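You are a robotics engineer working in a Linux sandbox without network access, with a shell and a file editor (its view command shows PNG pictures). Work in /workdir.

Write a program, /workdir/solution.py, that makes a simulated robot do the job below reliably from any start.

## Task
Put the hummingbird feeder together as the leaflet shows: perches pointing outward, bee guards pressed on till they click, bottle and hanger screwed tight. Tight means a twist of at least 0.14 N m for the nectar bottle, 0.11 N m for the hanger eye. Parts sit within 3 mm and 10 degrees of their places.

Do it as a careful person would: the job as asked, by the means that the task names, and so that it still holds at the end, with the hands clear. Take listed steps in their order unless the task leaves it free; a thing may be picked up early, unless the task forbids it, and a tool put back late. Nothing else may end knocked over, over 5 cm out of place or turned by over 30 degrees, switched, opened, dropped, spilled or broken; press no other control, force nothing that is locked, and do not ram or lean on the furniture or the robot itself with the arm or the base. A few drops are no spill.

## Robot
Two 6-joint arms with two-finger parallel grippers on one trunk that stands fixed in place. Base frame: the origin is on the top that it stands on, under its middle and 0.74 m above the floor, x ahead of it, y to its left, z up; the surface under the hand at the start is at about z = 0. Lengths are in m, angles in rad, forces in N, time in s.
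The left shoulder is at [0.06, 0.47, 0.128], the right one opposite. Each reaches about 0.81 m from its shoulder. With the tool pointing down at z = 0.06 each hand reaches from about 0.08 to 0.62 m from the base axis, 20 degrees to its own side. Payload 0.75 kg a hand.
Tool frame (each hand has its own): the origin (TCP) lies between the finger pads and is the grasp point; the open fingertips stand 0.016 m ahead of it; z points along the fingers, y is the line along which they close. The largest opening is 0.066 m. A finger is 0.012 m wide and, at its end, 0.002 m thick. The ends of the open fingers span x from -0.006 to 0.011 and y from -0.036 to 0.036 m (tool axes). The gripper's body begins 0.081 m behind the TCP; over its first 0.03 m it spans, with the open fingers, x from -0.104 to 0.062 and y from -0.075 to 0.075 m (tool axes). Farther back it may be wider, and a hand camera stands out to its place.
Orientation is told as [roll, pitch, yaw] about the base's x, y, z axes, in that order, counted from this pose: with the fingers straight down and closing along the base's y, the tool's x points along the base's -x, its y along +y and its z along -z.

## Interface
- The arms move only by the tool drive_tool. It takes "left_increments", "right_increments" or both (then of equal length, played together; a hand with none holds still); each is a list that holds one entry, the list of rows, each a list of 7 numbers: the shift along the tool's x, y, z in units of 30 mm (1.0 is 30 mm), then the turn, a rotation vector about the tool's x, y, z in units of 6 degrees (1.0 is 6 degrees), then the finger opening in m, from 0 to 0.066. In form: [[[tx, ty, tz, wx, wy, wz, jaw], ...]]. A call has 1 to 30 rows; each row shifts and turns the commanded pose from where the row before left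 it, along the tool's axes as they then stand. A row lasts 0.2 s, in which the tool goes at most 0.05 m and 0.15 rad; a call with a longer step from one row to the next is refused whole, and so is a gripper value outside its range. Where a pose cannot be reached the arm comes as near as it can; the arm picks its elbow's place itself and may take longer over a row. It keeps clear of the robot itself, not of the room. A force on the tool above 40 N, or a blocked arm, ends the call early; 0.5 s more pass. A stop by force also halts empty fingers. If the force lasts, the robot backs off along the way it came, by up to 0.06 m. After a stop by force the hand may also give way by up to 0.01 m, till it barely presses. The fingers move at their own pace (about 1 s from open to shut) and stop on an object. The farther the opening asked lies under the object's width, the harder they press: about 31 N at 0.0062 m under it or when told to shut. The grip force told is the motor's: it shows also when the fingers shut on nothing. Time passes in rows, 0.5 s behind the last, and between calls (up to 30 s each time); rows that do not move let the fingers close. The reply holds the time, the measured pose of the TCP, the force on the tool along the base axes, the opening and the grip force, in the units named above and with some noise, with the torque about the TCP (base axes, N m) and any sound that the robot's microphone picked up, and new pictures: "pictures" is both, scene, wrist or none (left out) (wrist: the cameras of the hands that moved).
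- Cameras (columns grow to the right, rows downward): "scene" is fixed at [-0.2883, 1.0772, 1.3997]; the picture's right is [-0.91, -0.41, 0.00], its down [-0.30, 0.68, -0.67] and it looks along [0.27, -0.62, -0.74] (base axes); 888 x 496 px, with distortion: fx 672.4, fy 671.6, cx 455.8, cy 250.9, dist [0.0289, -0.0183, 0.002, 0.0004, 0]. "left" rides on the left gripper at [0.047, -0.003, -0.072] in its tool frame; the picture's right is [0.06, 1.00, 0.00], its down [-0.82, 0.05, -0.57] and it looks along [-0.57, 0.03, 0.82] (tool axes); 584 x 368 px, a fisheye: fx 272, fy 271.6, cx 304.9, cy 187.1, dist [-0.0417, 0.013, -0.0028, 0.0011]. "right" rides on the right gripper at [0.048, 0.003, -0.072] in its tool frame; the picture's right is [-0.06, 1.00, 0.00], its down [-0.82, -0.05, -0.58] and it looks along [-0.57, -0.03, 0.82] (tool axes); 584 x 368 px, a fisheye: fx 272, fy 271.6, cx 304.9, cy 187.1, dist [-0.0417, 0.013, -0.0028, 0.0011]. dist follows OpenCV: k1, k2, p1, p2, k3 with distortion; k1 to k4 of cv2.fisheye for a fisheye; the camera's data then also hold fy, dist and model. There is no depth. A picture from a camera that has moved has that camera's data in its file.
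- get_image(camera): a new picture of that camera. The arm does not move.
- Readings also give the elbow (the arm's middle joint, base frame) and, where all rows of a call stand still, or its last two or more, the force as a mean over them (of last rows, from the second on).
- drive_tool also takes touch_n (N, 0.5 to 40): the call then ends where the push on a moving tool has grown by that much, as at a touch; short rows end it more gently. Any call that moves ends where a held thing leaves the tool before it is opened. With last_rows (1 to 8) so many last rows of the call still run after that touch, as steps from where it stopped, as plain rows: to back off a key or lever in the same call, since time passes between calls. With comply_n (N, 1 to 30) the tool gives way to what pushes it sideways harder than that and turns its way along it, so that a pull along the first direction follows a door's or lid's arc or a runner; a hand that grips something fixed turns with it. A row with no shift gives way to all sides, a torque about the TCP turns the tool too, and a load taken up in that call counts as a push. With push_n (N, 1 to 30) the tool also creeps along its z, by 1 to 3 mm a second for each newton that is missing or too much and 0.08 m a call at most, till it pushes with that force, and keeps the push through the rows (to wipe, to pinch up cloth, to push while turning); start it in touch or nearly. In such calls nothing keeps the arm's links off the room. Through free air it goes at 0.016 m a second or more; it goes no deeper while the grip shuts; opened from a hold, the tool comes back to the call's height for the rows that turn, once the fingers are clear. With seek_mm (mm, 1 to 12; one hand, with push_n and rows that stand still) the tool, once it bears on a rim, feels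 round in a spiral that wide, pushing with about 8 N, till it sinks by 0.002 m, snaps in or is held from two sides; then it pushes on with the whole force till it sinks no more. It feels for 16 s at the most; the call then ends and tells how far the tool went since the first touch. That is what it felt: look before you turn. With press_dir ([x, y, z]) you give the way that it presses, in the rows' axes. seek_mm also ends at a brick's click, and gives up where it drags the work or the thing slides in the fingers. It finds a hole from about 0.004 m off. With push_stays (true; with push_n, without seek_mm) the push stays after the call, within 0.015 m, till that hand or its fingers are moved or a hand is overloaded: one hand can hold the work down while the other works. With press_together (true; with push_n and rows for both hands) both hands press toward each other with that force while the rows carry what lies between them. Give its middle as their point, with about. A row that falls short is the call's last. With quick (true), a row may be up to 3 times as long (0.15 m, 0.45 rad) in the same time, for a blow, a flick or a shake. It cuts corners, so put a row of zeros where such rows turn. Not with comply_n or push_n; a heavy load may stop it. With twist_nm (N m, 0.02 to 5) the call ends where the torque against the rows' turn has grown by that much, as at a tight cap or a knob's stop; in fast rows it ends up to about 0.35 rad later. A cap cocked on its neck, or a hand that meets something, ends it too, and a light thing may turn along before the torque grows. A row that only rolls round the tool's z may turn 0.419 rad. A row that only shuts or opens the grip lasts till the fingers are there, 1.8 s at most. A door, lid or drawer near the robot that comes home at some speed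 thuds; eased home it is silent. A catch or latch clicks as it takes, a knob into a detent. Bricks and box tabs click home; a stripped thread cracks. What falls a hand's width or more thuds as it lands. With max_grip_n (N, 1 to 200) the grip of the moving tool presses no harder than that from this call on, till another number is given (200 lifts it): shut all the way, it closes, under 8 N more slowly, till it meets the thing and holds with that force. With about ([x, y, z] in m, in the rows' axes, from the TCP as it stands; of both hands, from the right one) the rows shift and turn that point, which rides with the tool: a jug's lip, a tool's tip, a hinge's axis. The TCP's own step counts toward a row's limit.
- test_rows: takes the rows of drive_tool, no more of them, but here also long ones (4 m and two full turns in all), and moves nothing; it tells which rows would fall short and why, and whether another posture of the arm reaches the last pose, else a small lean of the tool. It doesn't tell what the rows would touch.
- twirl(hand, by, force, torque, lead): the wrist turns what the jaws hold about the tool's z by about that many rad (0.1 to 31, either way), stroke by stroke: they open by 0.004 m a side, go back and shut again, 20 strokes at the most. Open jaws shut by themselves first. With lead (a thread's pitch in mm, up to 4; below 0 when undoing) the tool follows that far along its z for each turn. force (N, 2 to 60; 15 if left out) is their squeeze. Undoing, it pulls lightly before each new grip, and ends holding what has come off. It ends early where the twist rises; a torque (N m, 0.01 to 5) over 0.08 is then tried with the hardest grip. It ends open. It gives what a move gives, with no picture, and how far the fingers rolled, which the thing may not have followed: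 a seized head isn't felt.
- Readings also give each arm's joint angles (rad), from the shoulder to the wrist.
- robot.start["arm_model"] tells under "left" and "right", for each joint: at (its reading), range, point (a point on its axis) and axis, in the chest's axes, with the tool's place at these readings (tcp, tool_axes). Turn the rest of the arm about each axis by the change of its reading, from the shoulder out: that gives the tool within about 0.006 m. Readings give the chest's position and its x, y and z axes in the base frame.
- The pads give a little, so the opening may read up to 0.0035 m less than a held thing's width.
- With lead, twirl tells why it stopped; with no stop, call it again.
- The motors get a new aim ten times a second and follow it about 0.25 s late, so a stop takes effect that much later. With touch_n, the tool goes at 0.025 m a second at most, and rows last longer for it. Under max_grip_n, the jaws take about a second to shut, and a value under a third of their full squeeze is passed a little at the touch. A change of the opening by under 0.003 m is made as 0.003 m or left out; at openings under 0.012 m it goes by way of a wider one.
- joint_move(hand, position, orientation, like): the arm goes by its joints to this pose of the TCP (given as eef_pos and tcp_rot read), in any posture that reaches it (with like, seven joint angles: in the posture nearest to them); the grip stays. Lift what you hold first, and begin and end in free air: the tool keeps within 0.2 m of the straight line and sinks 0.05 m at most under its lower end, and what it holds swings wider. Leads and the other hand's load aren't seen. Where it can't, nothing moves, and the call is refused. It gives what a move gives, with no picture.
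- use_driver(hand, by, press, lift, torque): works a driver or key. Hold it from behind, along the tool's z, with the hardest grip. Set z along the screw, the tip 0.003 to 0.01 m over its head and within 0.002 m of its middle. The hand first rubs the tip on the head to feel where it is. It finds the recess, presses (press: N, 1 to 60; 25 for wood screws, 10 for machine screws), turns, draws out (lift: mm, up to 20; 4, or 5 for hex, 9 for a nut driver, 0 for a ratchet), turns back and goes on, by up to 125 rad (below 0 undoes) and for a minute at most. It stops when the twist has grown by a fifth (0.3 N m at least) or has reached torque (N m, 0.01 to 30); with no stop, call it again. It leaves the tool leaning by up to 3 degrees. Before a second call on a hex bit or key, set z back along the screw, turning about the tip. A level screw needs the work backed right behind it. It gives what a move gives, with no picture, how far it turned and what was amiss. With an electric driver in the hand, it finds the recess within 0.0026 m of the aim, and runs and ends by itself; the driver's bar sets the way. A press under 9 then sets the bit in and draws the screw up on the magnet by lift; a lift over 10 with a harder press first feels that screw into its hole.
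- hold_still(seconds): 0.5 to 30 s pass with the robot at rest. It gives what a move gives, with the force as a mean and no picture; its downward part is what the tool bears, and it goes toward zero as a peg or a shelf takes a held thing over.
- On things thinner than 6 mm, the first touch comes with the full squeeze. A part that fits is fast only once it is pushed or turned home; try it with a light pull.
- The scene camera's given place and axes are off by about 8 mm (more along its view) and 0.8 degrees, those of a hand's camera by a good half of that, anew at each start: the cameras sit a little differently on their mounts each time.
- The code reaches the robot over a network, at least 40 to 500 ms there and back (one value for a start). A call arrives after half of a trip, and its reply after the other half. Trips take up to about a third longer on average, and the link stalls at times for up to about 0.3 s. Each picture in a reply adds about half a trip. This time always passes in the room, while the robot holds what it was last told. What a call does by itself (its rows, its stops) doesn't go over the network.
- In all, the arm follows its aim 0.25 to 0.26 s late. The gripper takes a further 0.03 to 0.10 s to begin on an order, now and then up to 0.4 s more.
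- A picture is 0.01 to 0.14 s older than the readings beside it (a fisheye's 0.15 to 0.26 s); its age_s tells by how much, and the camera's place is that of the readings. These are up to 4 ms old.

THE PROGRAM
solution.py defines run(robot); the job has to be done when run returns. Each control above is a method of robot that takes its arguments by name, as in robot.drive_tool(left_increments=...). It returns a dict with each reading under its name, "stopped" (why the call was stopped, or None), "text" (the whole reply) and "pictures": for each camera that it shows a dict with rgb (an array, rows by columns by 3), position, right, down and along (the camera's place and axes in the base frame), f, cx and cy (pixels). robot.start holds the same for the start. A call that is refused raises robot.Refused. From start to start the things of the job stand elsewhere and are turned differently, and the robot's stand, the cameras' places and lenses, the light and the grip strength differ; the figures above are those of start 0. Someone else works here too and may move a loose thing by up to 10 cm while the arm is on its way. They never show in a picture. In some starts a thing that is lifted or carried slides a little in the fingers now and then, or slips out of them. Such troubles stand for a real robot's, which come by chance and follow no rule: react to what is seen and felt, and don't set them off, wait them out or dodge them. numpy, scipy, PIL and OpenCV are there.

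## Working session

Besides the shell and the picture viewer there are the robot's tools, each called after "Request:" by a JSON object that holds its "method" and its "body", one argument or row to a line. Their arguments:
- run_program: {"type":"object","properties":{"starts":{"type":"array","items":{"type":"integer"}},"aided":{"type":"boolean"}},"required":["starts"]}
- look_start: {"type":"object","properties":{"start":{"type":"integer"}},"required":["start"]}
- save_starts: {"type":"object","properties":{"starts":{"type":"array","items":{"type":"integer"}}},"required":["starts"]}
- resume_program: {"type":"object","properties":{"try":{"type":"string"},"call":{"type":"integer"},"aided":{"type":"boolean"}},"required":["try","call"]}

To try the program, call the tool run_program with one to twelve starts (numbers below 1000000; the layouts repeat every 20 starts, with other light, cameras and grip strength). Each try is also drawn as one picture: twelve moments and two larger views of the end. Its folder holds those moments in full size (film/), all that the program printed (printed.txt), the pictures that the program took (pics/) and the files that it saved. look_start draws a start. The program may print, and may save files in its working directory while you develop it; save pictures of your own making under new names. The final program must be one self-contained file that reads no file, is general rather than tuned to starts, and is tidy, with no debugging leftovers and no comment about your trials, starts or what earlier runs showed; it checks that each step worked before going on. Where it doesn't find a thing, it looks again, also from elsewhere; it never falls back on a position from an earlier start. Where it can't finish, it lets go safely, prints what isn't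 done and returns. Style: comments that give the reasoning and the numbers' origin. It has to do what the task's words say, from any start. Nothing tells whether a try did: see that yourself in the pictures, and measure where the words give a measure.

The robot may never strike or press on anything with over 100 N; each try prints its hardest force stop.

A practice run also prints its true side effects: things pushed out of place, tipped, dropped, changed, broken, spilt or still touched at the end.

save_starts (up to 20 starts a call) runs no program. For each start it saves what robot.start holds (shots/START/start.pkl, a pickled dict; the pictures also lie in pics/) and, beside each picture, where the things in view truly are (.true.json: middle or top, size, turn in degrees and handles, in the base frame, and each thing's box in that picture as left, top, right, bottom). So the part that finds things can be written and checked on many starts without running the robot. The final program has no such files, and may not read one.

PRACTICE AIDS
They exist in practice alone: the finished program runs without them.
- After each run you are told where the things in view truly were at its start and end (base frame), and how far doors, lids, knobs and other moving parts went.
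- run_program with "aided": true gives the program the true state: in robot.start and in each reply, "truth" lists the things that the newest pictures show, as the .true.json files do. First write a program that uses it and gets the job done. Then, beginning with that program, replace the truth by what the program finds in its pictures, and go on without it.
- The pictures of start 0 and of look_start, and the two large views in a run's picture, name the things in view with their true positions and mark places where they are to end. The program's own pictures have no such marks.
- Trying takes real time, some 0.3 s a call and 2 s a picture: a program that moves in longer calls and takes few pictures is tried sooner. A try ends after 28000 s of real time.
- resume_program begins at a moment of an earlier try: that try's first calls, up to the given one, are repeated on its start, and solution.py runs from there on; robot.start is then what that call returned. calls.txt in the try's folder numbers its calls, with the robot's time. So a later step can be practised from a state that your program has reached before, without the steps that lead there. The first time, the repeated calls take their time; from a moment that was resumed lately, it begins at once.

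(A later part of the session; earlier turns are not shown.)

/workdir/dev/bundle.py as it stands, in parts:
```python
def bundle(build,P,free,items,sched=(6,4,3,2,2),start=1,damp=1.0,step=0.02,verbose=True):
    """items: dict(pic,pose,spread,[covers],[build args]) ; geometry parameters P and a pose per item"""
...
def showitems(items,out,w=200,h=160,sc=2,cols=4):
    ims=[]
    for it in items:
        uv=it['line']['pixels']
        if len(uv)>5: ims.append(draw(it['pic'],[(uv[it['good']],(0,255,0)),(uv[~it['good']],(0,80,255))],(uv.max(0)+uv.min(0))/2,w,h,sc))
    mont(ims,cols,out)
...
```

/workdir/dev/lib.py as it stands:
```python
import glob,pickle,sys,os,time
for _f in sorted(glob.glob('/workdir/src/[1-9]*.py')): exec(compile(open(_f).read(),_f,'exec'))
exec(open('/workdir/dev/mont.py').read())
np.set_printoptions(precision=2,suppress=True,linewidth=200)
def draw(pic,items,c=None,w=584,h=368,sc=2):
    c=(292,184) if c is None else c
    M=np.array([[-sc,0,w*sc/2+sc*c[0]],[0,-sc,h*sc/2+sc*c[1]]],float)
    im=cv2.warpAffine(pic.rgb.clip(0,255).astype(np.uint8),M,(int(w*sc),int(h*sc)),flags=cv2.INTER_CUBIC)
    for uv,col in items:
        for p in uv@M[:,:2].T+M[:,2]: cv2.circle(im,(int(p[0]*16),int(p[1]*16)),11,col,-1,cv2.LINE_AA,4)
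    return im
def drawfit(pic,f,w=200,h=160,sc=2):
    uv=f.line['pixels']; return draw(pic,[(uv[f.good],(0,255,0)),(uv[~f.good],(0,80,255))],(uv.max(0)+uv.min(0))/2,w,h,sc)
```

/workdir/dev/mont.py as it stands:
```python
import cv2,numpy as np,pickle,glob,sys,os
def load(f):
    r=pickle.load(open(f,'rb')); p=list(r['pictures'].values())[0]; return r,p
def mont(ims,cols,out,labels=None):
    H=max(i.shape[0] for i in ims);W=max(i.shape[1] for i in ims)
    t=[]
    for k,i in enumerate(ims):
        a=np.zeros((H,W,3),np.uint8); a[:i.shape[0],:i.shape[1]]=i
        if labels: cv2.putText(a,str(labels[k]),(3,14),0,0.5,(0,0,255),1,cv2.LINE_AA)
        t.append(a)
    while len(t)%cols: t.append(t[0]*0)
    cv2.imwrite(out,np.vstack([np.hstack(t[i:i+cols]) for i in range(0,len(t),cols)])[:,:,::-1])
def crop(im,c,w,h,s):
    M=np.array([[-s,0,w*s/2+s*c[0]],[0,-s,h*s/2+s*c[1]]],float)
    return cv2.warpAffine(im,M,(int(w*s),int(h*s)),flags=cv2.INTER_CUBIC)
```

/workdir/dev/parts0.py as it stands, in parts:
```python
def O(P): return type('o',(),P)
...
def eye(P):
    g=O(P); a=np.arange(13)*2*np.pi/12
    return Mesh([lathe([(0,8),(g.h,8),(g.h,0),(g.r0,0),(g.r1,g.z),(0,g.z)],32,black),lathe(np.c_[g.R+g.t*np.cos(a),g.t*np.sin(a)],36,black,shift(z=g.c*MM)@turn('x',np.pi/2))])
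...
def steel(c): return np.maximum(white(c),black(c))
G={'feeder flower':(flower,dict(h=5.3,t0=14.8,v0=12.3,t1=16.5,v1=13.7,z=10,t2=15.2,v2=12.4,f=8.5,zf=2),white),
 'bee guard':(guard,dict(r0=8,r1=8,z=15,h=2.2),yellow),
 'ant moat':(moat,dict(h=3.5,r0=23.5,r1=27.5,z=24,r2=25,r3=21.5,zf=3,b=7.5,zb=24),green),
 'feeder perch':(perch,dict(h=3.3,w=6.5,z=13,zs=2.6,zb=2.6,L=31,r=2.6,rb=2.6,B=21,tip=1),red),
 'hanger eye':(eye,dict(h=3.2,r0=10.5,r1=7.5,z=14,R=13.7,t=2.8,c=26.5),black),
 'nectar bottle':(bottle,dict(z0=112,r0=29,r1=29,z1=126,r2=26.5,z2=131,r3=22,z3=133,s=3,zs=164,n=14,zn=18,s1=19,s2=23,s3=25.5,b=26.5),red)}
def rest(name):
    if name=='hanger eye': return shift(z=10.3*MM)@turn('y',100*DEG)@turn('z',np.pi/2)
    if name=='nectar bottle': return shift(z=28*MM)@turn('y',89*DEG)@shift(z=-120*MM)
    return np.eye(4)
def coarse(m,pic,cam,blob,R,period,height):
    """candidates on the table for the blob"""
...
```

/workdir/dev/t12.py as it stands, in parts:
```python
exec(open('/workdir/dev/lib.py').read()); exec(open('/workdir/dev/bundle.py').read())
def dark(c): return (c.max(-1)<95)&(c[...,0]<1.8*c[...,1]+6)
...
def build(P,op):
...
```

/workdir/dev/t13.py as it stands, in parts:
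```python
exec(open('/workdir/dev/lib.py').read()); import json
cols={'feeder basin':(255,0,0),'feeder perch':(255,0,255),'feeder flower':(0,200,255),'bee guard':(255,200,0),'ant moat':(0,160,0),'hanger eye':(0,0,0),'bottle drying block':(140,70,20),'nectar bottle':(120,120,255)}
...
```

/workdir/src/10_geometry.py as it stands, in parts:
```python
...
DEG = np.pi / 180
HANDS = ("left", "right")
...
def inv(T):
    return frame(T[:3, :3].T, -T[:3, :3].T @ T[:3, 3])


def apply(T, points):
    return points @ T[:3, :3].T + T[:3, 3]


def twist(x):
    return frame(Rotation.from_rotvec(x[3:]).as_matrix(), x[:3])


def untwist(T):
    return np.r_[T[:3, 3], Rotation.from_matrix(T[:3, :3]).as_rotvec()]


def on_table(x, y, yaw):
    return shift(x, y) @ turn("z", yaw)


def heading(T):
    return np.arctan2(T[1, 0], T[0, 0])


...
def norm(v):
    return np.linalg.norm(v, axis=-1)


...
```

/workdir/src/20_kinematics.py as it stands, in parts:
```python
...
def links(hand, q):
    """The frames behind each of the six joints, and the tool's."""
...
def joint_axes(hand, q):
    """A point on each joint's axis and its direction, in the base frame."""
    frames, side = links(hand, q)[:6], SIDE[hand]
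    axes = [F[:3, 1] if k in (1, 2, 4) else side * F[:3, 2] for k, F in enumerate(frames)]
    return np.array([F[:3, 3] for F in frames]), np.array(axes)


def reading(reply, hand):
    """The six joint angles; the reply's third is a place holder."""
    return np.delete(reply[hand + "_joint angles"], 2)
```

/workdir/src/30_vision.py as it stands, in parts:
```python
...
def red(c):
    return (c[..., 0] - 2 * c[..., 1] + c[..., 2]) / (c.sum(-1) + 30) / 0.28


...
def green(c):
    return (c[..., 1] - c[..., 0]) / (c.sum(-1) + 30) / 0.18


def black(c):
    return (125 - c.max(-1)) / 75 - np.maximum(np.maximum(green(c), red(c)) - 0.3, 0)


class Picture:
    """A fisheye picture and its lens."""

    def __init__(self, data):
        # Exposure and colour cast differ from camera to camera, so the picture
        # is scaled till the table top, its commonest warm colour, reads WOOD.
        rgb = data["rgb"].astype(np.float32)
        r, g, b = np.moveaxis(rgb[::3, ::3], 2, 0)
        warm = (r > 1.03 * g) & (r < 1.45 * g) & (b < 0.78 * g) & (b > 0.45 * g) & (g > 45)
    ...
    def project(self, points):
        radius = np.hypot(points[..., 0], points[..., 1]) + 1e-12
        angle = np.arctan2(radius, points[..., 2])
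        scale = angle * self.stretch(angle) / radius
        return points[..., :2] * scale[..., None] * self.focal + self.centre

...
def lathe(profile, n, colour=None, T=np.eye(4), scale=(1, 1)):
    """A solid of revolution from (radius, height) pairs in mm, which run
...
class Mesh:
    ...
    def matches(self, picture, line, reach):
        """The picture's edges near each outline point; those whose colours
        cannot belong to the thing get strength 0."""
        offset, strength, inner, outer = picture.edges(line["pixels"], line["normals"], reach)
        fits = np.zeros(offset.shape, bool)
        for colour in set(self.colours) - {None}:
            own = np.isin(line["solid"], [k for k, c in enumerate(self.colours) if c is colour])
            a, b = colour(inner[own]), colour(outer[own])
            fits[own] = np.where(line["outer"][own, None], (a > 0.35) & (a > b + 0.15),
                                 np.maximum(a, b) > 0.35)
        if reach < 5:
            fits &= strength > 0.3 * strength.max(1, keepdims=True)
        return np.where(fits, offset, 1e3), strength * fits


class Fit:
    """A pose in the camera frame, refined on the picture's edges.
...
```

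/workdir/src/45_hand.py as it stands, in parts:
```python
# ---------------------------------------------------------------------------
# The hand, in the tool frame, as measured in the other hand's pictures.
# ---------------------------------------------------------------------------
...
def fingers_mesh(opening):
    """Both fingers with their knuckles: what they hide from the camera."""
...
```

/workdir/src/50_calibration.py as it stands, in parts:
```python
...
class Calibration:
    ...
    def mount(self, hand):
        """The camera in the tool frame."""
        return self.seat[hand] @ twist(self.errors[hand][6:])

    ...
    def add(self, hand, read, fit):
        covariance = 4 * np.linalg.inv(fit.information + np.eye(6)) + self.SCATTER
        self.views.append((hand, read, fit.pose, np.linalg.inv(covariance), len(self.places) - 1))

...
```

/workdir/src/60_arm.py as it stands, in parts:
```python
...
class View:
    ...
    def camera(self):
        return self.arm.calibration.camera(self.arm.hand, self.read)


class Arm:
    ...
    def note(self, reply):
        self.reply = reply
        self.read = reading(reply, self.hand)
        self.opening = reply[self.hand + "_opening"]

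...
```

```bash
cd /workdir; cat > dev/t15.py <<'E'
exec(open('/workdir/dev/lib.py').read())
def lever(h,q):
    P,A=joint_axes(h,q); F=links(h,q); g=np.array([0,0,-1.])
    pts=[F[2][:3,3],F[4][:3,3],apply(F[6],np.array([-0.02,0,-0.1]))]
    return np.array([np.cross(p-P,g).__mul__(A).sum(1) for p in pts]).T
R=[]
for f in sorted(glob.glob('/workdir/runs/008*/data.pkl')):
    D=pickle.load(open(f,'rb'))
    for h in HANDS: R.append([(q,(c-q)*1e3,w,lever(h,q)) for hh,q,c,w,s in D['log'] if hh==h])
for j in range(6):
    def fit(S):
        w=np.array([x[2][j] for x in S]); L=np.array([x[3][j] for x in S]); y=np.array([x[1][j] for x in S])
        A=np.c_[w,L[:,2],w*np.abs(L[:,2])] if j in(1,2,3,4) else np.c_[w]
        if j==1: A=np.c_[A,L[:,0]]
        A=np.c_[A,np.ones(len(y))]; x=np.linalg.lstsq(A,y,rcond=None)[0]; return x,np.std(A@x-y).round(1),np.mean(w).round(2)
    print(j,'all',*fit(sum(R,[])))
    if j in (1,2):
        for S in R: print('    ',*fit(S))
E
python3 dev/t15.py
cat > dev/t14.py <<'E'
exec(open('/workdir/dev/lib.py').read()); exec(open('/workdir/dev/bundle.py').read()); exec(open('/workdir/dev/parts0.py').read())
name=[k for k in G if sys.argv[1] in k][0]; build,P,col=G[name]; m=build(P); items=[]; fixed=sys.argv[2:]
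period={'feeder flower':np.pi/3,'bee guard':.1,'ant moat':.1}.get(name,2*np.pi); n=0
for f in sorted(glob.glob('/workdir/runs/008*/data.pkl')):
    D=pickle.load(open(f,'rb')); cal=Calibration.__new__(Calibration); cal.errors,cal.seat=D['errors'],D['seat']
    for nm,h,r in D['shots']:
        if nm!=name: continue
        n+=1; pic=Picture(r['pictures'][h]); cam=cal.camera(h,reading(r,h)); cov=[(fingers_mesh(r[h+'_opening']),inv(cal.mount(h)))]
        c=min((t['centre'] for t in r['truth'] if t['name']==name),key=lambda c:norm(pic.project(apply(inv(cam),np.array(c)))-[305,170])); uv=pic.project(apply(inv(cam),np.array(c)))
        k,lab,st,cen=cv2.connectedComponentsWithStats((col(pic.rgb)>.5).astype(np.uint8))
        d=norm(cen-uv)+1e3*(st[:,4]<100)+1e3*(st[:,4]>15000); k=d.argmin()
        if d[k]>(90 if 'bottle' in name else 45): continue
        C=coarse(m,pic,cam,lab==k,rest(name),period,c[2]); spread=[.01,.01,4e-4,4e-3,4e-3,.3]
        if name in('hanger eye','nectar bottle'): spread=[.01,.01,1e-3,.02,.02,.3]
        F=[Fit(m,pic,inv(cam)@T,spread,cov,axes=inv(T)) for e,T in C[:3]]
        if not F: continue
        f=max(F,key=lambda f:f.share); W=cam@f.pose; W0=C[F.index(f)][1]
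        if name not in('hanger eye','nectar bottle'): W=on_table(*W[:2,3],heading(W))
        else: spread=[.003,.003,.003,.03,.03,.03]
        if f.share>.3: items.append(dict(pic=pic,pose=f.pose,guess=inv(cam)@W,spread=spread,covers=cov,cam=cam))
print(name,n,len(items))
P=bundle(build,P,[k for k in P if k not in fixed],items,(5,4,3,2,2,1.5,1.5),0,verbose=False)
W=np.array([i['cam']@i['pose'] for i in items]); print('z',W[:,2,3].round(4)*1e3,'tilt',np.arccos(W[:,2,2])/DEG); print('good',np.array([i['good'].mean() for i in items]))
showitems(items[::max(1,len(items)//8)][:8],f'/workdir/pics/{sys.argv[1]}.png',*((130,110,2.9) if 'bottle' not in name else (290,220,1.3)))
E
sed -i "s/dict(h=5.3,t0=14.8.*zf=2)/dict(h=5,t0=15.3,v0=12.6,t1=16.8,v1=13.9,z=10,t2=15.9,v2=12.6,f=7.5,zf=4)/; s/h=3.3,w=6.5,z=13,zs=2.6,zb=2.6,L=31,r=2.6,rb=2.6,B=21,tip=1/h=3.2,w=6.8,z=13,zs=3,zb=3,L=30,r=3,rb=3,B=21,tip=1.2/; s/b=7.5,zb=24/b=7.5,zb=24.5/" dev/parts0.py
for p in flower guard moat perch; do python3 dev/t14.py $p; done; python3 -c "
import cv2,numpy as np
cv2.imwrite('pics/a.png',np.vstack([cv2.imread(f'pics/{p}.png')[:319] for p in('flower','guard','moat','perch')]))"
```

```text
0 all [ 4.02 -0.18] 4.2 0.04
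1 all [  3.23 -28.2   15.86 -24.23  -1.31] 5.0 0.47
     [  0.45 -54.82  27.24 -23.33   5.42] 3.2 0.58
     [  5.1   13.82  10.71 -62.15 -15.09] 3.8 0.37
     [  8.39   1.3    8.48 -55.14  -9.33] 3.5 0.43
     [  1.48 -30.25  19.38 -12.02   0.87] 3.6 0.63
     [  8.24 -21.36   4.86 -51.42  -1.05] 5.3 0.35
     [  8.02 -46.2    7.4  -17.98   5.07] 5.1 0.43
     [   9.18   58.56    8.33 -121.98  -21.25] 5.9 0.24
     [  -3.27 -109.1    40.79   25.48   19.68] 3.6 0.67
2 all [ -3.05 -40.02  38.34   4.13] 7.1 0.73
     [-10.98 -58.3   59.54  16.49] 4.5 0.82
     [ -3.57 -48.69  42.36   5.83] 5.6 0.65
     [ 156.64  451.28 -475.58 -149.91] 6.4 0.86
     [  5.06 -22.82   8.04  -3.81] 5.0 0.77
     [ 17.19  42.1  -26.54 -20.76] 5.1 0.76
     [ 32.6   78.03 -72.7  -32.38] 7.9 0.71
     [-170.18 -566.6   543.31  172.99] 9.3 0.71
     [ 0.5  12.07 26.45 -8.58] 5.0 0.62
3 all [   1.67 -116.39   -8.14    1.25] 2.9 -0.04
4 all [  0.15 -50.27  49.59  -1.05] 5.0 -0.62
5 all [ 4.27 -0.68] 6.0 0.08
feeder flower 27 26
{'h': 5.15, 't0': 16.83, 'v0': 13.45, 't1': 17.6, 'v1': 14.32, 'z': 8.48, 't2': 15.91, 'v2': 12.55, 'f': 7.52, 'zf': 3.36}
z [-0.1  0.3 -0.3 -0.2 -0.2  0.1 -0.2 -0.3 -0.2 -0.  -0.3 -0.1 -0.2  0.1  0.2  0.3 -0.   0.2  0.3  0.3  0.1 -0.2  0.1  0.2  0.1  0.2] tilt [0.02 0.07 0.01 0.04 0.01 0.02 0.03 0.02 0.02 0.02 0.01 0.01 0.05 0.04 0.06 0.03 0.03 0.02 0.04 0.02 0.02 0.04 0.01 0.02 0.01 0.02]
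good [1.   0.78 1.   0.96 0.91 0.95 0.98 1.   0.98 0.88 1.   0.99 0.95 0.96 0.94 0.92 0.93 0.96 0.97 0.99 0.46 0.53 0.51 0.45 0.58 0.59]
bee guard 28 26
{'r0': 7.69, 'r1': 7.56, 'z': 15.4, 'h': 2.17}
z [ 0.1 -0.1  0.   0.1  0.   0.   0.  -0.   0.   0.   0.   0.   0.  -0.  -0.1 -0.  -0.  -0.1 -0.   0.  -0.  -0.   0.   0.  -0.  -0. ] tilt [0.01 0.01 0.01 0.02 0.01 0.02 0.02 0.02 0.01 0.01 0.03 0.01 0.01 0.01 0.02 0.02 0.01 0.02 0.01 0.01 0.03 0.02 0.01 0.01 0.03 0.01]
good [0.75 0.79 0.82 0.79 0.74 0.8  0.88 0.9  0.97 0.79 0.94 0.78 0.72 0.8  0.7  0.68 0.87 0.71 0.73 0.75 0.9  0.8  0.8  0.96 0.91 0.8 ]
ant moat 28 11
{'h': 3.17, 'r0': 17.68, 'r1': 25.58, 'z': 29.14, 'r2': 22.68, 'r3': 21.06, 'zf': 13.83, 'b': 7.55, 'zb': 33.1}
z [ 1.   0.2  0.3 -0.2 -0.5 -0.7 -0.7 -1.1  0.9  0.4  0.5] tilt [0.09 0.13 0.05 0.08 0.08 0.02 0.09 0.06 0.04 0.08 0.09]
good [0.92 0.92 0.91 0.94 0.97 0.88 0.84 0.91 0.93 0.91 0.91]
feeder perch 28 28
{'h': 3.32, 'w': 7.02, 'z': 12.37, 'zs': 2.47, 'zb': 2.59, 'L': 30.05, 'r': 3.14, 'rb': 3.02, 'B': 20.84, 'tip': 1.16}
z [-0.1  0.2  0.   0.1 -0.2  0.3  0.1 -0.2 -0.2 -0.1 -0.1  0.1 -0.3 -0.   0.1 -0.  -0.1  0.1 -0.1  0.  -0.1  0.1 -0.1  0.1 -0.   0.1  0.2  0.1] tilt [0.03 0.01 0.02 0.04 0.04 0.03 0.05 0.03 0.01 0.02 0.02 0.04 0.03 0.02 0.03 0.04 0.03 0.03 0.06 0.02 0.06 0.04 0.11 0.07 0.   0.06 0.04 0.06]
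good [0.94 0.92 0.8  0.91 0.95 0.91 0.78 0.91 0.87 0.86 0.85 0.91 0.92 0.86 0.89 0.83 0.9  0.82 0.87 0.79 0.82 0.74 0.87 0.74 0.27 0.82 0.92 0.78]
```

View /workdir/pics/a.png

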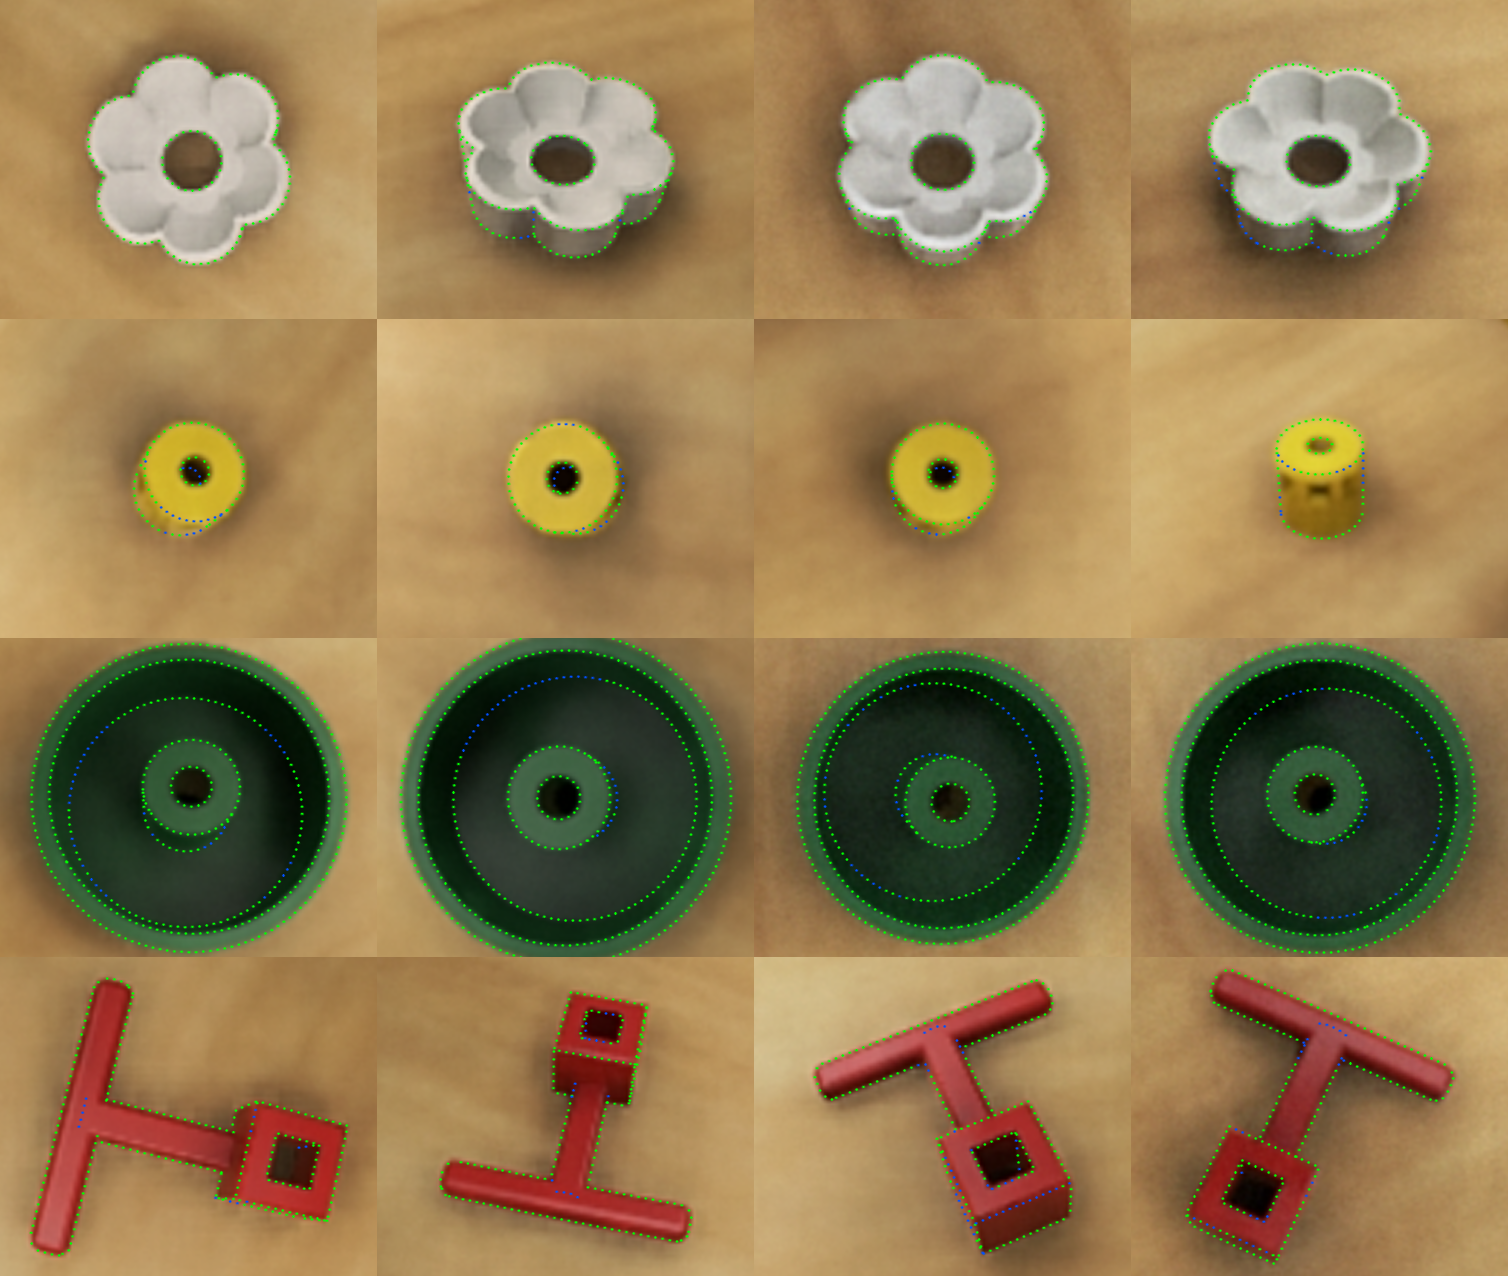

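```bash
cd /workdir; cat > dev/t14.py <<'E'
exec(open('/workdir/dev/lib.py').read()); exec(open('/workdir/dev/bundle.py').read()); exec(open('/workdir/dev/parts0.py').read())
name=[k for k in G if sys.argv[1] in k][0]; build,P,col=G[name]; m=build(P); items=[]; fixed=sys.argv[2:]
period={'feeder flower':np.pi/3,'bee guard':.1,'ant moat':.1,'drying block':.1}.get(name,2*np.pi); lying=name in('hanger eye','nectar bottle')
for f in sorted(glob.glob('/workdir/runs/008*/data.pkl')):
    D=pickle.load(open(f,'rb')); cal=Calibration.__new__(Calibration); cal.errors,cal.seat=D['errors'],D['seat']; V=[]; C=[]
    for nm,h,r in D['shots']:
        if name not in nm: continue
        pic=Picture(r['pictures'][h]); cam=cal.camera(h,reading(r,h)); cov=[(fingers_mesh(r[h+'_opening']),inv(cal.mount(h)))]; V.append(dict(pic=pic,cam=cam,covers=cov,run=f))
        c=min((t['centre'] for t in r['truth'] if t['name']==nm),key=lambda c:norm(pic.project(apply(inv(cam),np.array(c)))-[305,170])); uv=pic.project(apply(inv(cam),np.array(c)))
        if 'block' in name: C+=[on_table(c[0]+a,c[1]+b,0) for a in(-.005,0,.005) for b in(-.005,0,.005)] if len(V)==1 else []; continue
        k,lab,st,cen=cv2.connectedComponentsWithStats((col(pic.rgb)>.5).astype(np.uint8))
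        d=norm(cen-uv)+1e3*(st[:,4]<100)+1e3*(st[:,4]>15000); k=d.argmin()
        if d[k]>(90 if 'bottle' in name else 45): continue
        for e,T in coarse(m,pic,cam,lab==k,rest(name),period,c[2])[:2]: C.append(cam@Fit(m,pic,inv(cam)@T,[.01,.01,4e-4,4e-3,4e-3,.3] if not lying else [.01,.01,1e-3,.02,.02,.3],cov,axes=inv(T)).pose)
    if not C: continue
    W=max(C,key=lambda W:sum(Fit(m,v['pic'],inv(v['cam'])@W,[.001]*3+[.01]*3,v['covers'],(3,2)).share for v in V))
    for v in V: v['pose']=inv(v['cam'])@W; items.append(v)
for rnd in range(5):
    for run in {i['run'] for i in items}:
        S=[i for i in items if i['run']==run]; W0=S[0]['cam']@S[0]['pose']; W=W0@twist(np.median([untwist(inv(W0)@i['cam']@i['pose']) for i in S],0))
        if not lying: W=on_table(*W[:2,3],heading(W))
        elif rnd==4: print('rest z,tilt,roll',W[2,3]*1e3,np.arccos(W[2,2])/DEG,W[2,:2])
        for i in S: i['guess']=inv(i['cam'])@W; i['spread']=[4e-4]*3+[4e-3,4e-3,.02] if not lying else [5e-4]*3+[.01]*3
    import io,contextlib
    with contextlib.redirect_stdout(io.StringIO()): P=bundle(build,P,[k for k in P if k not in fixed],items,((6,4),(4,3),(3,2),(2,2),(2,1.5))[rnd],0,verbose=False)
print(name,len(items),{k:round(float(v),2) for k,v in P.items()}); items=[i for i in items if 'good' in i]
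print('dev',np.std([untwist(inv(i['guess'])@i['pose'])[:3] for i in items],0)*1e3,'good',np.sort([i['good'].mean() for i in items]))
side=sorted(items,key=lambda i:inv(i['cam']@i['pose']@inv(i['pose']))[2,2],reverse=True)[:2]; bad=sorted(items,key=lambda i:i['good'].mean())[:2]
showitems(side+bad+items[::5][:4],f'/workdir/pics/{sys.argv[1]}.png',*((130,110,2.9) if 'bottle' not in name and 'block' not in name else (290,220,1.3)))
E
sed -i "s/zb=24.5/zb=27/" dev/parts0.py
for p in flower guard moat perch; do python3 dev/t14.py $p; done; python3 -c "
import cv2,numpy as np
cv2.imwrite('pics/a.png',np.vstack([cv2.imread(f'pics/{p}.png')[:319] for p in('flower','guard','moat','perch')]))"
```

```text
feeder flower 27 {'h': 5.05, 't0': 15.8, 'v0': 11.64, 't1': 17.29, 'v1': 14.07, 'z': 10.36, 't2': 16.33, 'v2': 12.44, 'f': 7.4, 'zf': 5.36}
dev [0.42 0.44 0.25] good [0.35 0.4  0.4  0.42 0.47 0.56 0.57 0.75 0.77 0.79 0.81 0.82 0.89 0.9  0.9  0.92 0.93 0.97 0.99 0.99 0.99 0.99 1.   1.   1.   1.   1.  ]
bee guard 28 {'r0': 7.69, 'r1': 7.52, 'z': 15.26, 'h': 2.16}
dev [0.49 0.31 0.26] good [0.32 0.34 0.5  0.61 0.62 0.69 0.71 0.74 0.75 0.75 0.75 0.76 0.76 0.77 0.77 0.79 0.8  0.8  0.83 0.83 0.84 0.86 0.88 0.89 0.9  0.92 0.93 0.93]
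ant moat 28 {'h': 3.39, 'r0': 21.06, 'r1': 27.39, 'z': 20.53, 'r2': 24.28, 'r3': 22.43, 'zf': 4.67, 'b': 8.09, 'zb': 24.67}
dev [0.38 0.34 0.77] good [0.14 0.2  0.69 0.71 0.72 0.75 0.75 0.78 0.83 0.84 0.84 0.86 0.86 0.86 0.87 0.87 0.88 0.89 0.9  0.9  0.9  0.9  0.92 0.92 0.93 0.94 0.96 0.97]
feeder perch 28 {'h': 3.33, 'w': 7.01, 'z': 12.36, 'zs': 2.53, 'zb': 2.66, 'L': 30.07, 'r': 3.13, 'rb': 3.03, 'B': 20.82, 'tip': 1.15}
dev [0.28 0.57 0.2 ] good [0.45 0.78 0.79 0.79 0.8  0.81 0.81 0.83 0.85 0.85 0.85 0.85 0.86 0.86 0.87 0.9  0.9  0.9  0.9  0.91 0.91 0.92 0.92 0.92 0.94 0.94 0.95 1.  ]
```

View /workdir/pics/a.png

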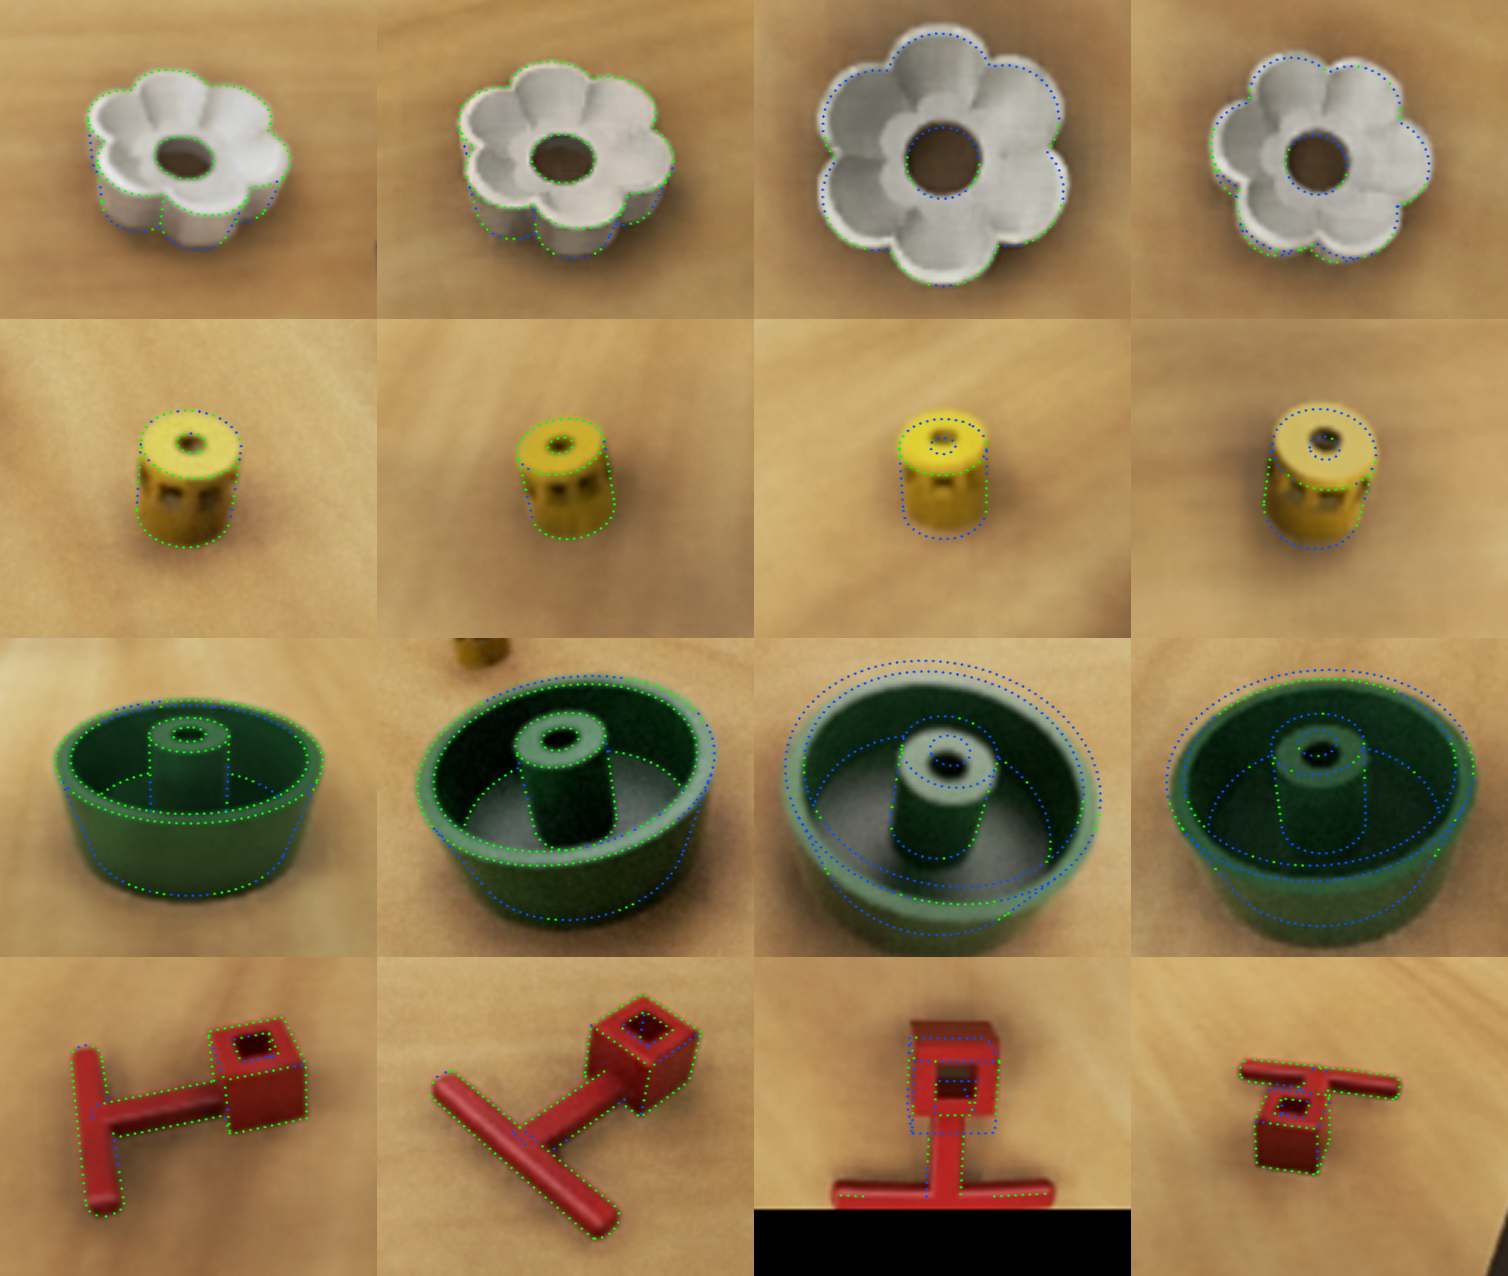

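```bash
cd /workdir; python3 - <<'E'
import json,glob
S={}
for f in glob.glob('shots/*/pics/000_scene.true.json'):
    for t in json.load(open(f))['things']: S.setdefault(t['name'],set()).add(tuple(t['size']))
print(S)
s=open('src/30_vision.py').read()
s=s.replace("return (c[..., 1] - c[..., 0]) / (c.sum(-1) + 30) / 0.18","return ((c[..., 1] - c[..., 0]) / (c.sum(-1) + 30) + 0.06) / 0.19")
s=s.replace("np.maximum(np.maximum(green(c), red(c)) - 0.3, 0)","np.maximum(np.maximum(green(c) - 0.2, red(c)) - 0.3, 0)")
open('src/30_vision.py','w').write(s)
s=open('dev/parts0.py').read()
s=s.replace("dict(h=3.5,r0=23.5,r1=27.5,z=24,r2=25,r3=21.5,zf=3,b=7.5,zb=27)","dict(h=3.4,r0=23.5,r1=27.4,z=20.3,r2=24.4,r3=21.5,zf=3,b=8,zb=24.2)")
s=s.replace("def rest(","""def block(P):
    g=O(P); return Mesh([lathe([(g.h,0),(g.r,0),(g.r,g.z),(g.h,g.z),(g.h,0)],48,anyc)])
G['drying block']=(block,dict(h=16,r=36,z=21),None)
def rest(""")
open('dev/parts0.py','w').write(s)
s=open('src/30_vision.py').read()
s=s.replace("(a > 0.35) & (a > b + 0.15),","(a > 0.35) & ((a > b + 0.15) | (colour is any_colour)),").replace("class Picture:","def any_colour(c):\n    return np.ones(c.shape[:-1])\n\n\nclass Picture:")
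open('src/30_vision.py','w').write(s)
E
sed -i 's/anyc/any_colour/g' dev/parts0.py; sed -i '/^def any_colour/d' dev/parts0.py
cat > dev/t16.py <<'E'
exec(open('/workdir/dev/lib.py').read()); exec(open('/workdir/dev/parts0.py').read())
for name,P in (('feeder flower',{'h': 5.05, 't0': 15.8, 'v0': 12.6, 't1': 17.29, 'v1': 14.07, 'z': 10.2, 't2': 16.33, 'v2': 12.44, 'f': 7.4, 'zf': 5.2}),('feeder perch',{'h': 3.33, 'w': 7.01, 'z': 12.36, 'zs': 2.53, 'zb': 2.66, 'L': 30.07, 'r': 3.13, 'rb': 3.03, 'B': 20.82, 'tip': 1.15})):
  build,_,col=G[name]; m=build(P)
  for f in sorted(glob.glob('/workdir/runs/008*/data.pkl')):
    D=pickle.load(open(f,'rb')); cal=Calibration.__new__(Calibration); cal.errors,cal.seat=D['errors'],D['seat']; out=[]
    for nm,h,r in D['shots']:
        if nm!=name: continue
        pic=Picture(r['pictures'][h]); cam=cal.camera(h,reading(r,h)); cov=[(fingers_mesh(r[h+'_opening']),inv(cal.mount(h)))]
        c=min((t['centre'] for t in r['truth'] if t['name']==nm),key=lambda c:norm(pic.project(apply(inv(cam),np.array(c)))-[305,170])); uv=pic.project(apply(inv(cam),np.array(c)))
        k,lab,st,cen=cv2.connectedComponentsWithStats((col(pic.rgb)>.5).astype(np.uint8)); k=(norm(cen-uv)+1e3*(st[:,4]<100)).argmin()
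        F=max((Fit(m,pic,inv(cam)@T,[.01,.01,4e-3,4e-3,4e-3,.3],cov) for e,T in coarse(m,pic,cam,lab==k,np.eye(4),6.28 if 'perch' in name else 1.05,c[2])[:2]),key=lambda f:f.share)
        out.append(np.r_[((cam@F.pose)[:3,3]-[c[0],c[1],0])*1e3,F.share])
    print(f[14:26],name,h,np.mean(out,0),np.std(out,0))
E
python3 dev/t16.py
for p in moat eye nectar block; do python3 dev/t14.py $p; done; python3 -c "
import cv2,numpy as np
cv2.imwrite('pics/a.png',np.vstack([cv2.imread(f'pics/{p}.png')[:286,:1508] for p in('moat','eye','nectar','block')]))"
```

```text
{'feeder basin': {(0.176, 0.176, 0.046)}, 'feeder flower': {(0.033, 0.033, 0.01)}, 'feeder perch': {(0.04, 0.042, 0.013)}, 'ant moat': {(0.055, 0.055, 0.024)}, 'bee guard': {(0.016, 0.016, 0.015)}, 'nectar bottle': {(0.058, 0.058, 0.164)}, 'hanger eye': {(0.033, 0.021, 0.043)}}
008_start12/ feeder flower right [ 2.09 -2.   -1.53  0.68] [3.3  2.29 3.16 0.36]
008_start14/ feeder flower right [ 1.58  1.49 -0.38  0.91] [0.2  0.33 0.23 0.12]
008_start18/ feeder flower right [ 6.97 -2.82  0.72  0.83] [2.41 0.62 0.28 0.28]
008_start4/d feeder flower right [-2.44  0.83  1.5   0.18] [5.94 5.33 1.72 0.28]
008_start12/ feeder perch right [  8.18 -14.89   0.17   0.98] [0.46 0.42 0.38 0.03]
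008_start14/ feeder perch right [10.68 10.78 -0.38  0.97] [0.22 0.28 0.34 0.03]
008_start18/ feeder perch right [ 10.11 -13.5    1.38   0.6 ] [9.21 4.43 1.99 0.37]
008_start4/d feeder perch right [ 5.03 -2.92  0.95  0.85] [ 7.45 11.69  1.39  0.24]
ant moat 28 {'h': 3.39, 'r0': 24.13, 'r1': 27.42, 'z': 20.32, 'r2': 24.3, 'r3': 22.44, 'zf': 4.48, 'b': 8.11, 'zb': 24.47}
dev [0.35 0.3  0.8 ] good [0.76 0.78 0.81 0.83 0.83 0.84 0.85 0.85 0.85 0.85 0.85 0.85 0.87 0.87 0.88 0.89 0.89 0.89 0.9  0.91 0.91 0.91 0.92 0.93 0.93 0.94 0.96 0.97]
rest z,tilt,roll 9.919278260988563 100.2990371590618 [0.   0.98]
rest z,tilt,roll 11.471607826024304 99.9655875970714 [-0.02  0.98]
rest z,tilt,roll 8.729929873633028 100.12652283882697 [0.02 0.98]
rest z,tilt,roll 12.229512169600072 99.60365965112987 [0.01 0.99]
hanger eye 23 {'h': 4.17, 'r0': 10.55, 'r1': 7.71, 'z': 14.84, 'R': 13.05, 't': 3.05, 'c': 26.63}
dev [0.35 0.29 0.36] good [0.71 0.75 0.75 0.76 0.79 0.79 0.79 0.8  0.81 0.82 0.84 0.84 0.85 0.88 0.88 0.88 0.89 0.89 0.92 0.93 0.93 0.94 0.95]
rest z,tilt,roll 24.46823164805611 88.59767281369884 [-1. -0.]
rest z,tilt,roll 26.503719919511493 88.51078800935557 [-1. -0.]
rest z,tilt,roll 26.221146111903053 88.44838268072434 [-1.  0.]
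rest z,tilt,roll 23.45664336209579 88.76531674558537 [-1.  0.]
nectar bottle 28 {'z0': 111.85, 'r0': 28.17, 'r1': 28.47, 'z1': 126.33, 'r2': 24.43, 'z2': 129.73, 'r3': 24.81, 'z3': 130.03, 's': 2.7, 'zs': 163.54, 'n': 13.16, 'zn': 17.24, 's1': 16.77, 's2': 21.52, 's3': 24.03, 'b': 25.74}
dev [0.18 0.27 0.35] good [0.49 0.5  0.55 0.59 0.59 0.61 0.63 0.64 0.64 0.64 0.65 0.65 0.66 0.66 0.67 0.68 0.7  0.71 0.72 0.72 0.73 0.74 0.75 0.75 0.8  0.8  0.81 0.85]
drying block 0 {'h': 16.0, 'r': 36.0, 'z': 21.0}
dev nan good []
numpy/_core/_methods.py:222: RuntimeWarning: Degrees of freedom <= 0 for slice
  ret = _var(a, axis=axis, dtype=dtype, out=out, ddof=ddof,
numpy/_core/_methods.py:180: RuntimeWarning: invalid value encountered in divide
  arrmean = um.true_divide(arrmean, div, out=arrmean,
numpy/_core/_methods.py:214: RuntimeWarning: invalid value encountered in scalar divide
  ret = ret.dtype.type(ret / rcount)
Traceback (most recent call last):
  File "/workdir/dev/t14.py", line 29, in <module>
    showitems(side+bad+items[::5][:4],f'/workdir/pics/{sys.argv[1]}.png',*((130,110,2.9) if 'bottle' not in name and 'block' not in name else (290,220,1.3)))
    ~~~~~~~~~^^^^^^^^^^^^^^^^^^^^^^^^^^^^^^^^^^^^^^^^^^^^^^^^^^^^^^^^^^^^^^^^^^^^^^^^^^^^^^^^^^^^^^^^^^^^^^^^^^^^^^^^^^^^^^^^^^^^^^^^^^^^^^^^^^^^^^^^^^^^^^^^
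  File "<string>", line 35, in showitems
  File "<string>", line 5, in mont
ValueError: max() iterable argument is empty
[ WARN:0@0.058] global loadsave.cpp:275 findDecoder imread_('pics/block.png'): can't open/read file: check file path/integrity
Traceback (most recent call last):
  File "<string>", line 3, in <module>
    cv2.imwrite('pics/a.png',np.vstack([cv2.imread(f'pics/{p}.png')[:286,:1508] for p in('moat','eye','nectar','block')]))
                                        ~~~~~~~~~~~~~~~~~~~~~~~~~~~^^^^^^^^^^^^
TypeError: 'NoneType' object is not subscriptable
```

View /workdir/pics/a.png

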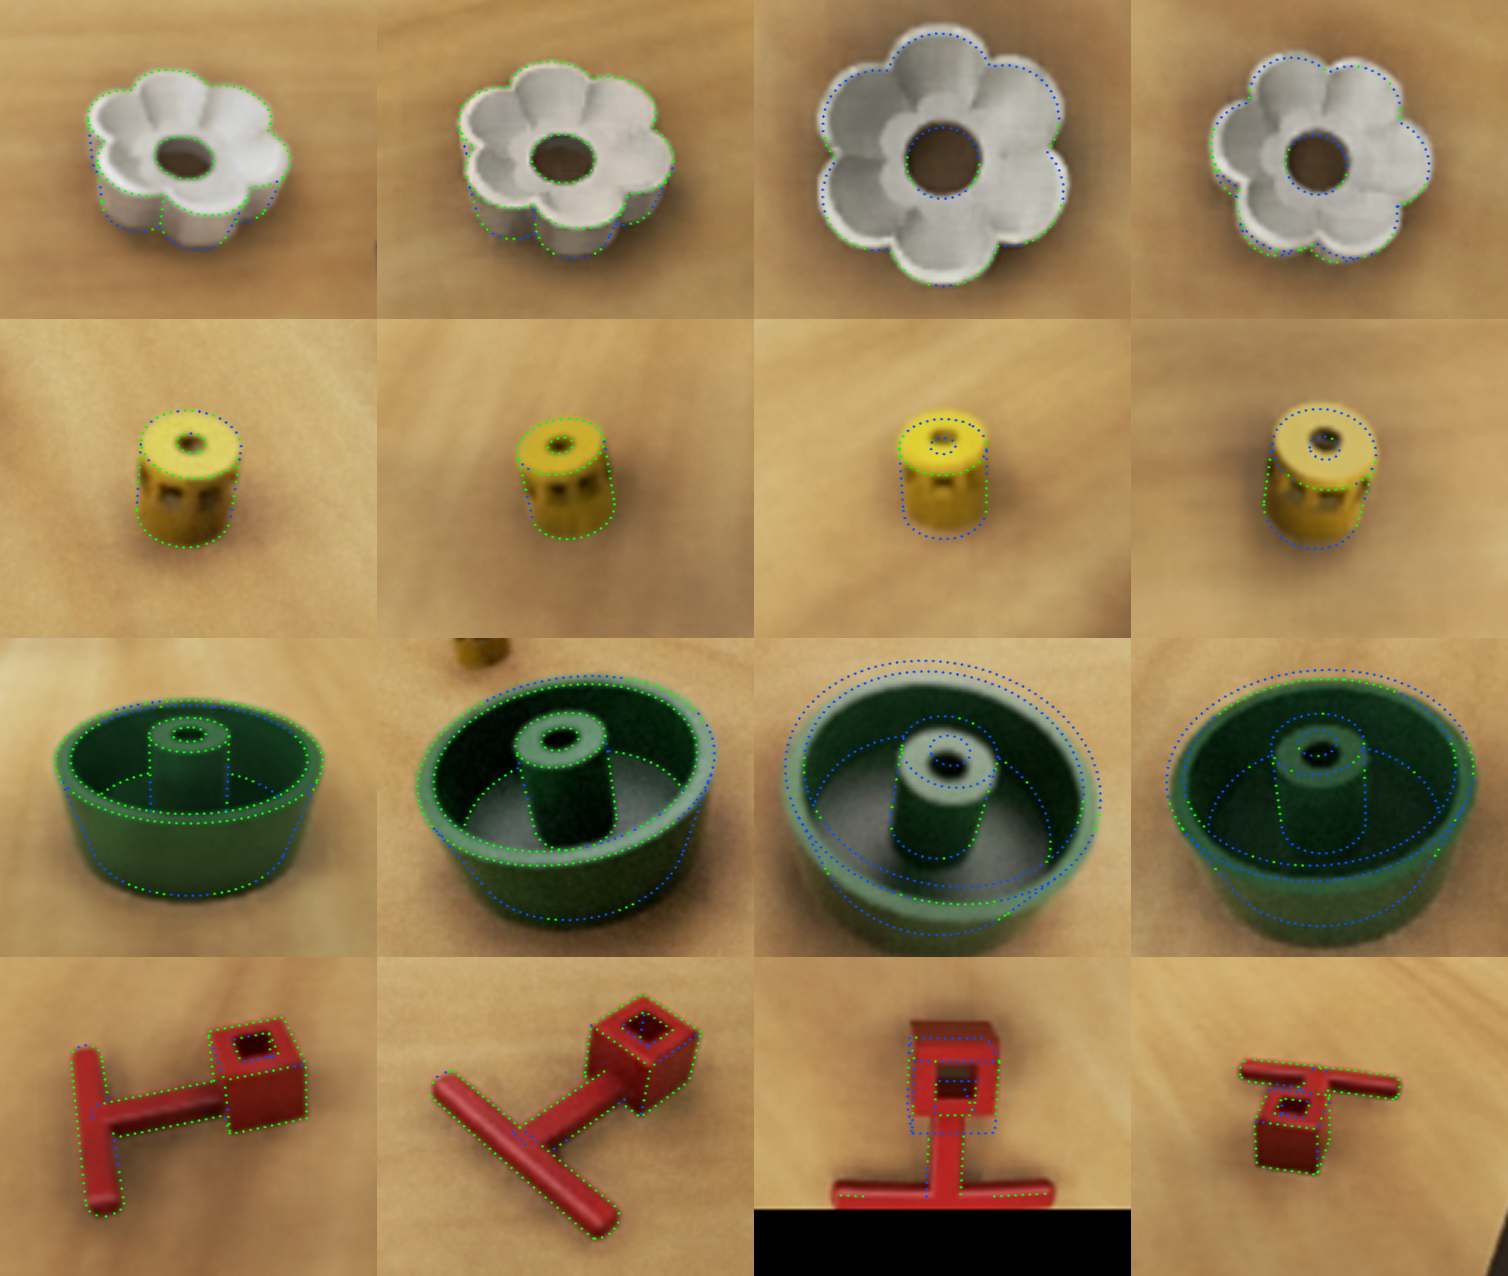

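```bash
cd /workdir; cat > dev/t17.py <<'E'
exec(open('/workdir/dev/lib.py').read())
ims=[]
for run,name,ks in(('4','feeder flower',(0,1,2)),('12','feeder flower',(0,)),('18','feeder perch',(0,1,2,3))):
    D=pickle.load(open(f'/workdir/runs/008_start{run}/data.pkl','rb')); S=[s for s in D['shots'] if s[0]==name]
    for k in ks:
        nm,h,r=S[k]; pic=Picture(r['pictures'][h]); col=white if 'flower' in name else red
        m=col(pic.rgb)>.5; v,u=np.nonzero(cv2.morphologyEx(m.astype(np.uint8),cv2.MORPH_GRADIENT,np.ones((2,2)))); ims.append(draw(pic,[(np.c_[u,v]*1.,(0,255,0))],(305,170),220,170,1.71))
mont(ims,4,'pics/b.png')
cv2.imwrite('pics/a.png',np.vstack([cv2.imread(f'pics/{p}.png')[:n,:1504] for p,n in(('eye',319),('nectar',286),('b',580))]))
E
python3 dev/t17.py
```

```text
(no output)
```

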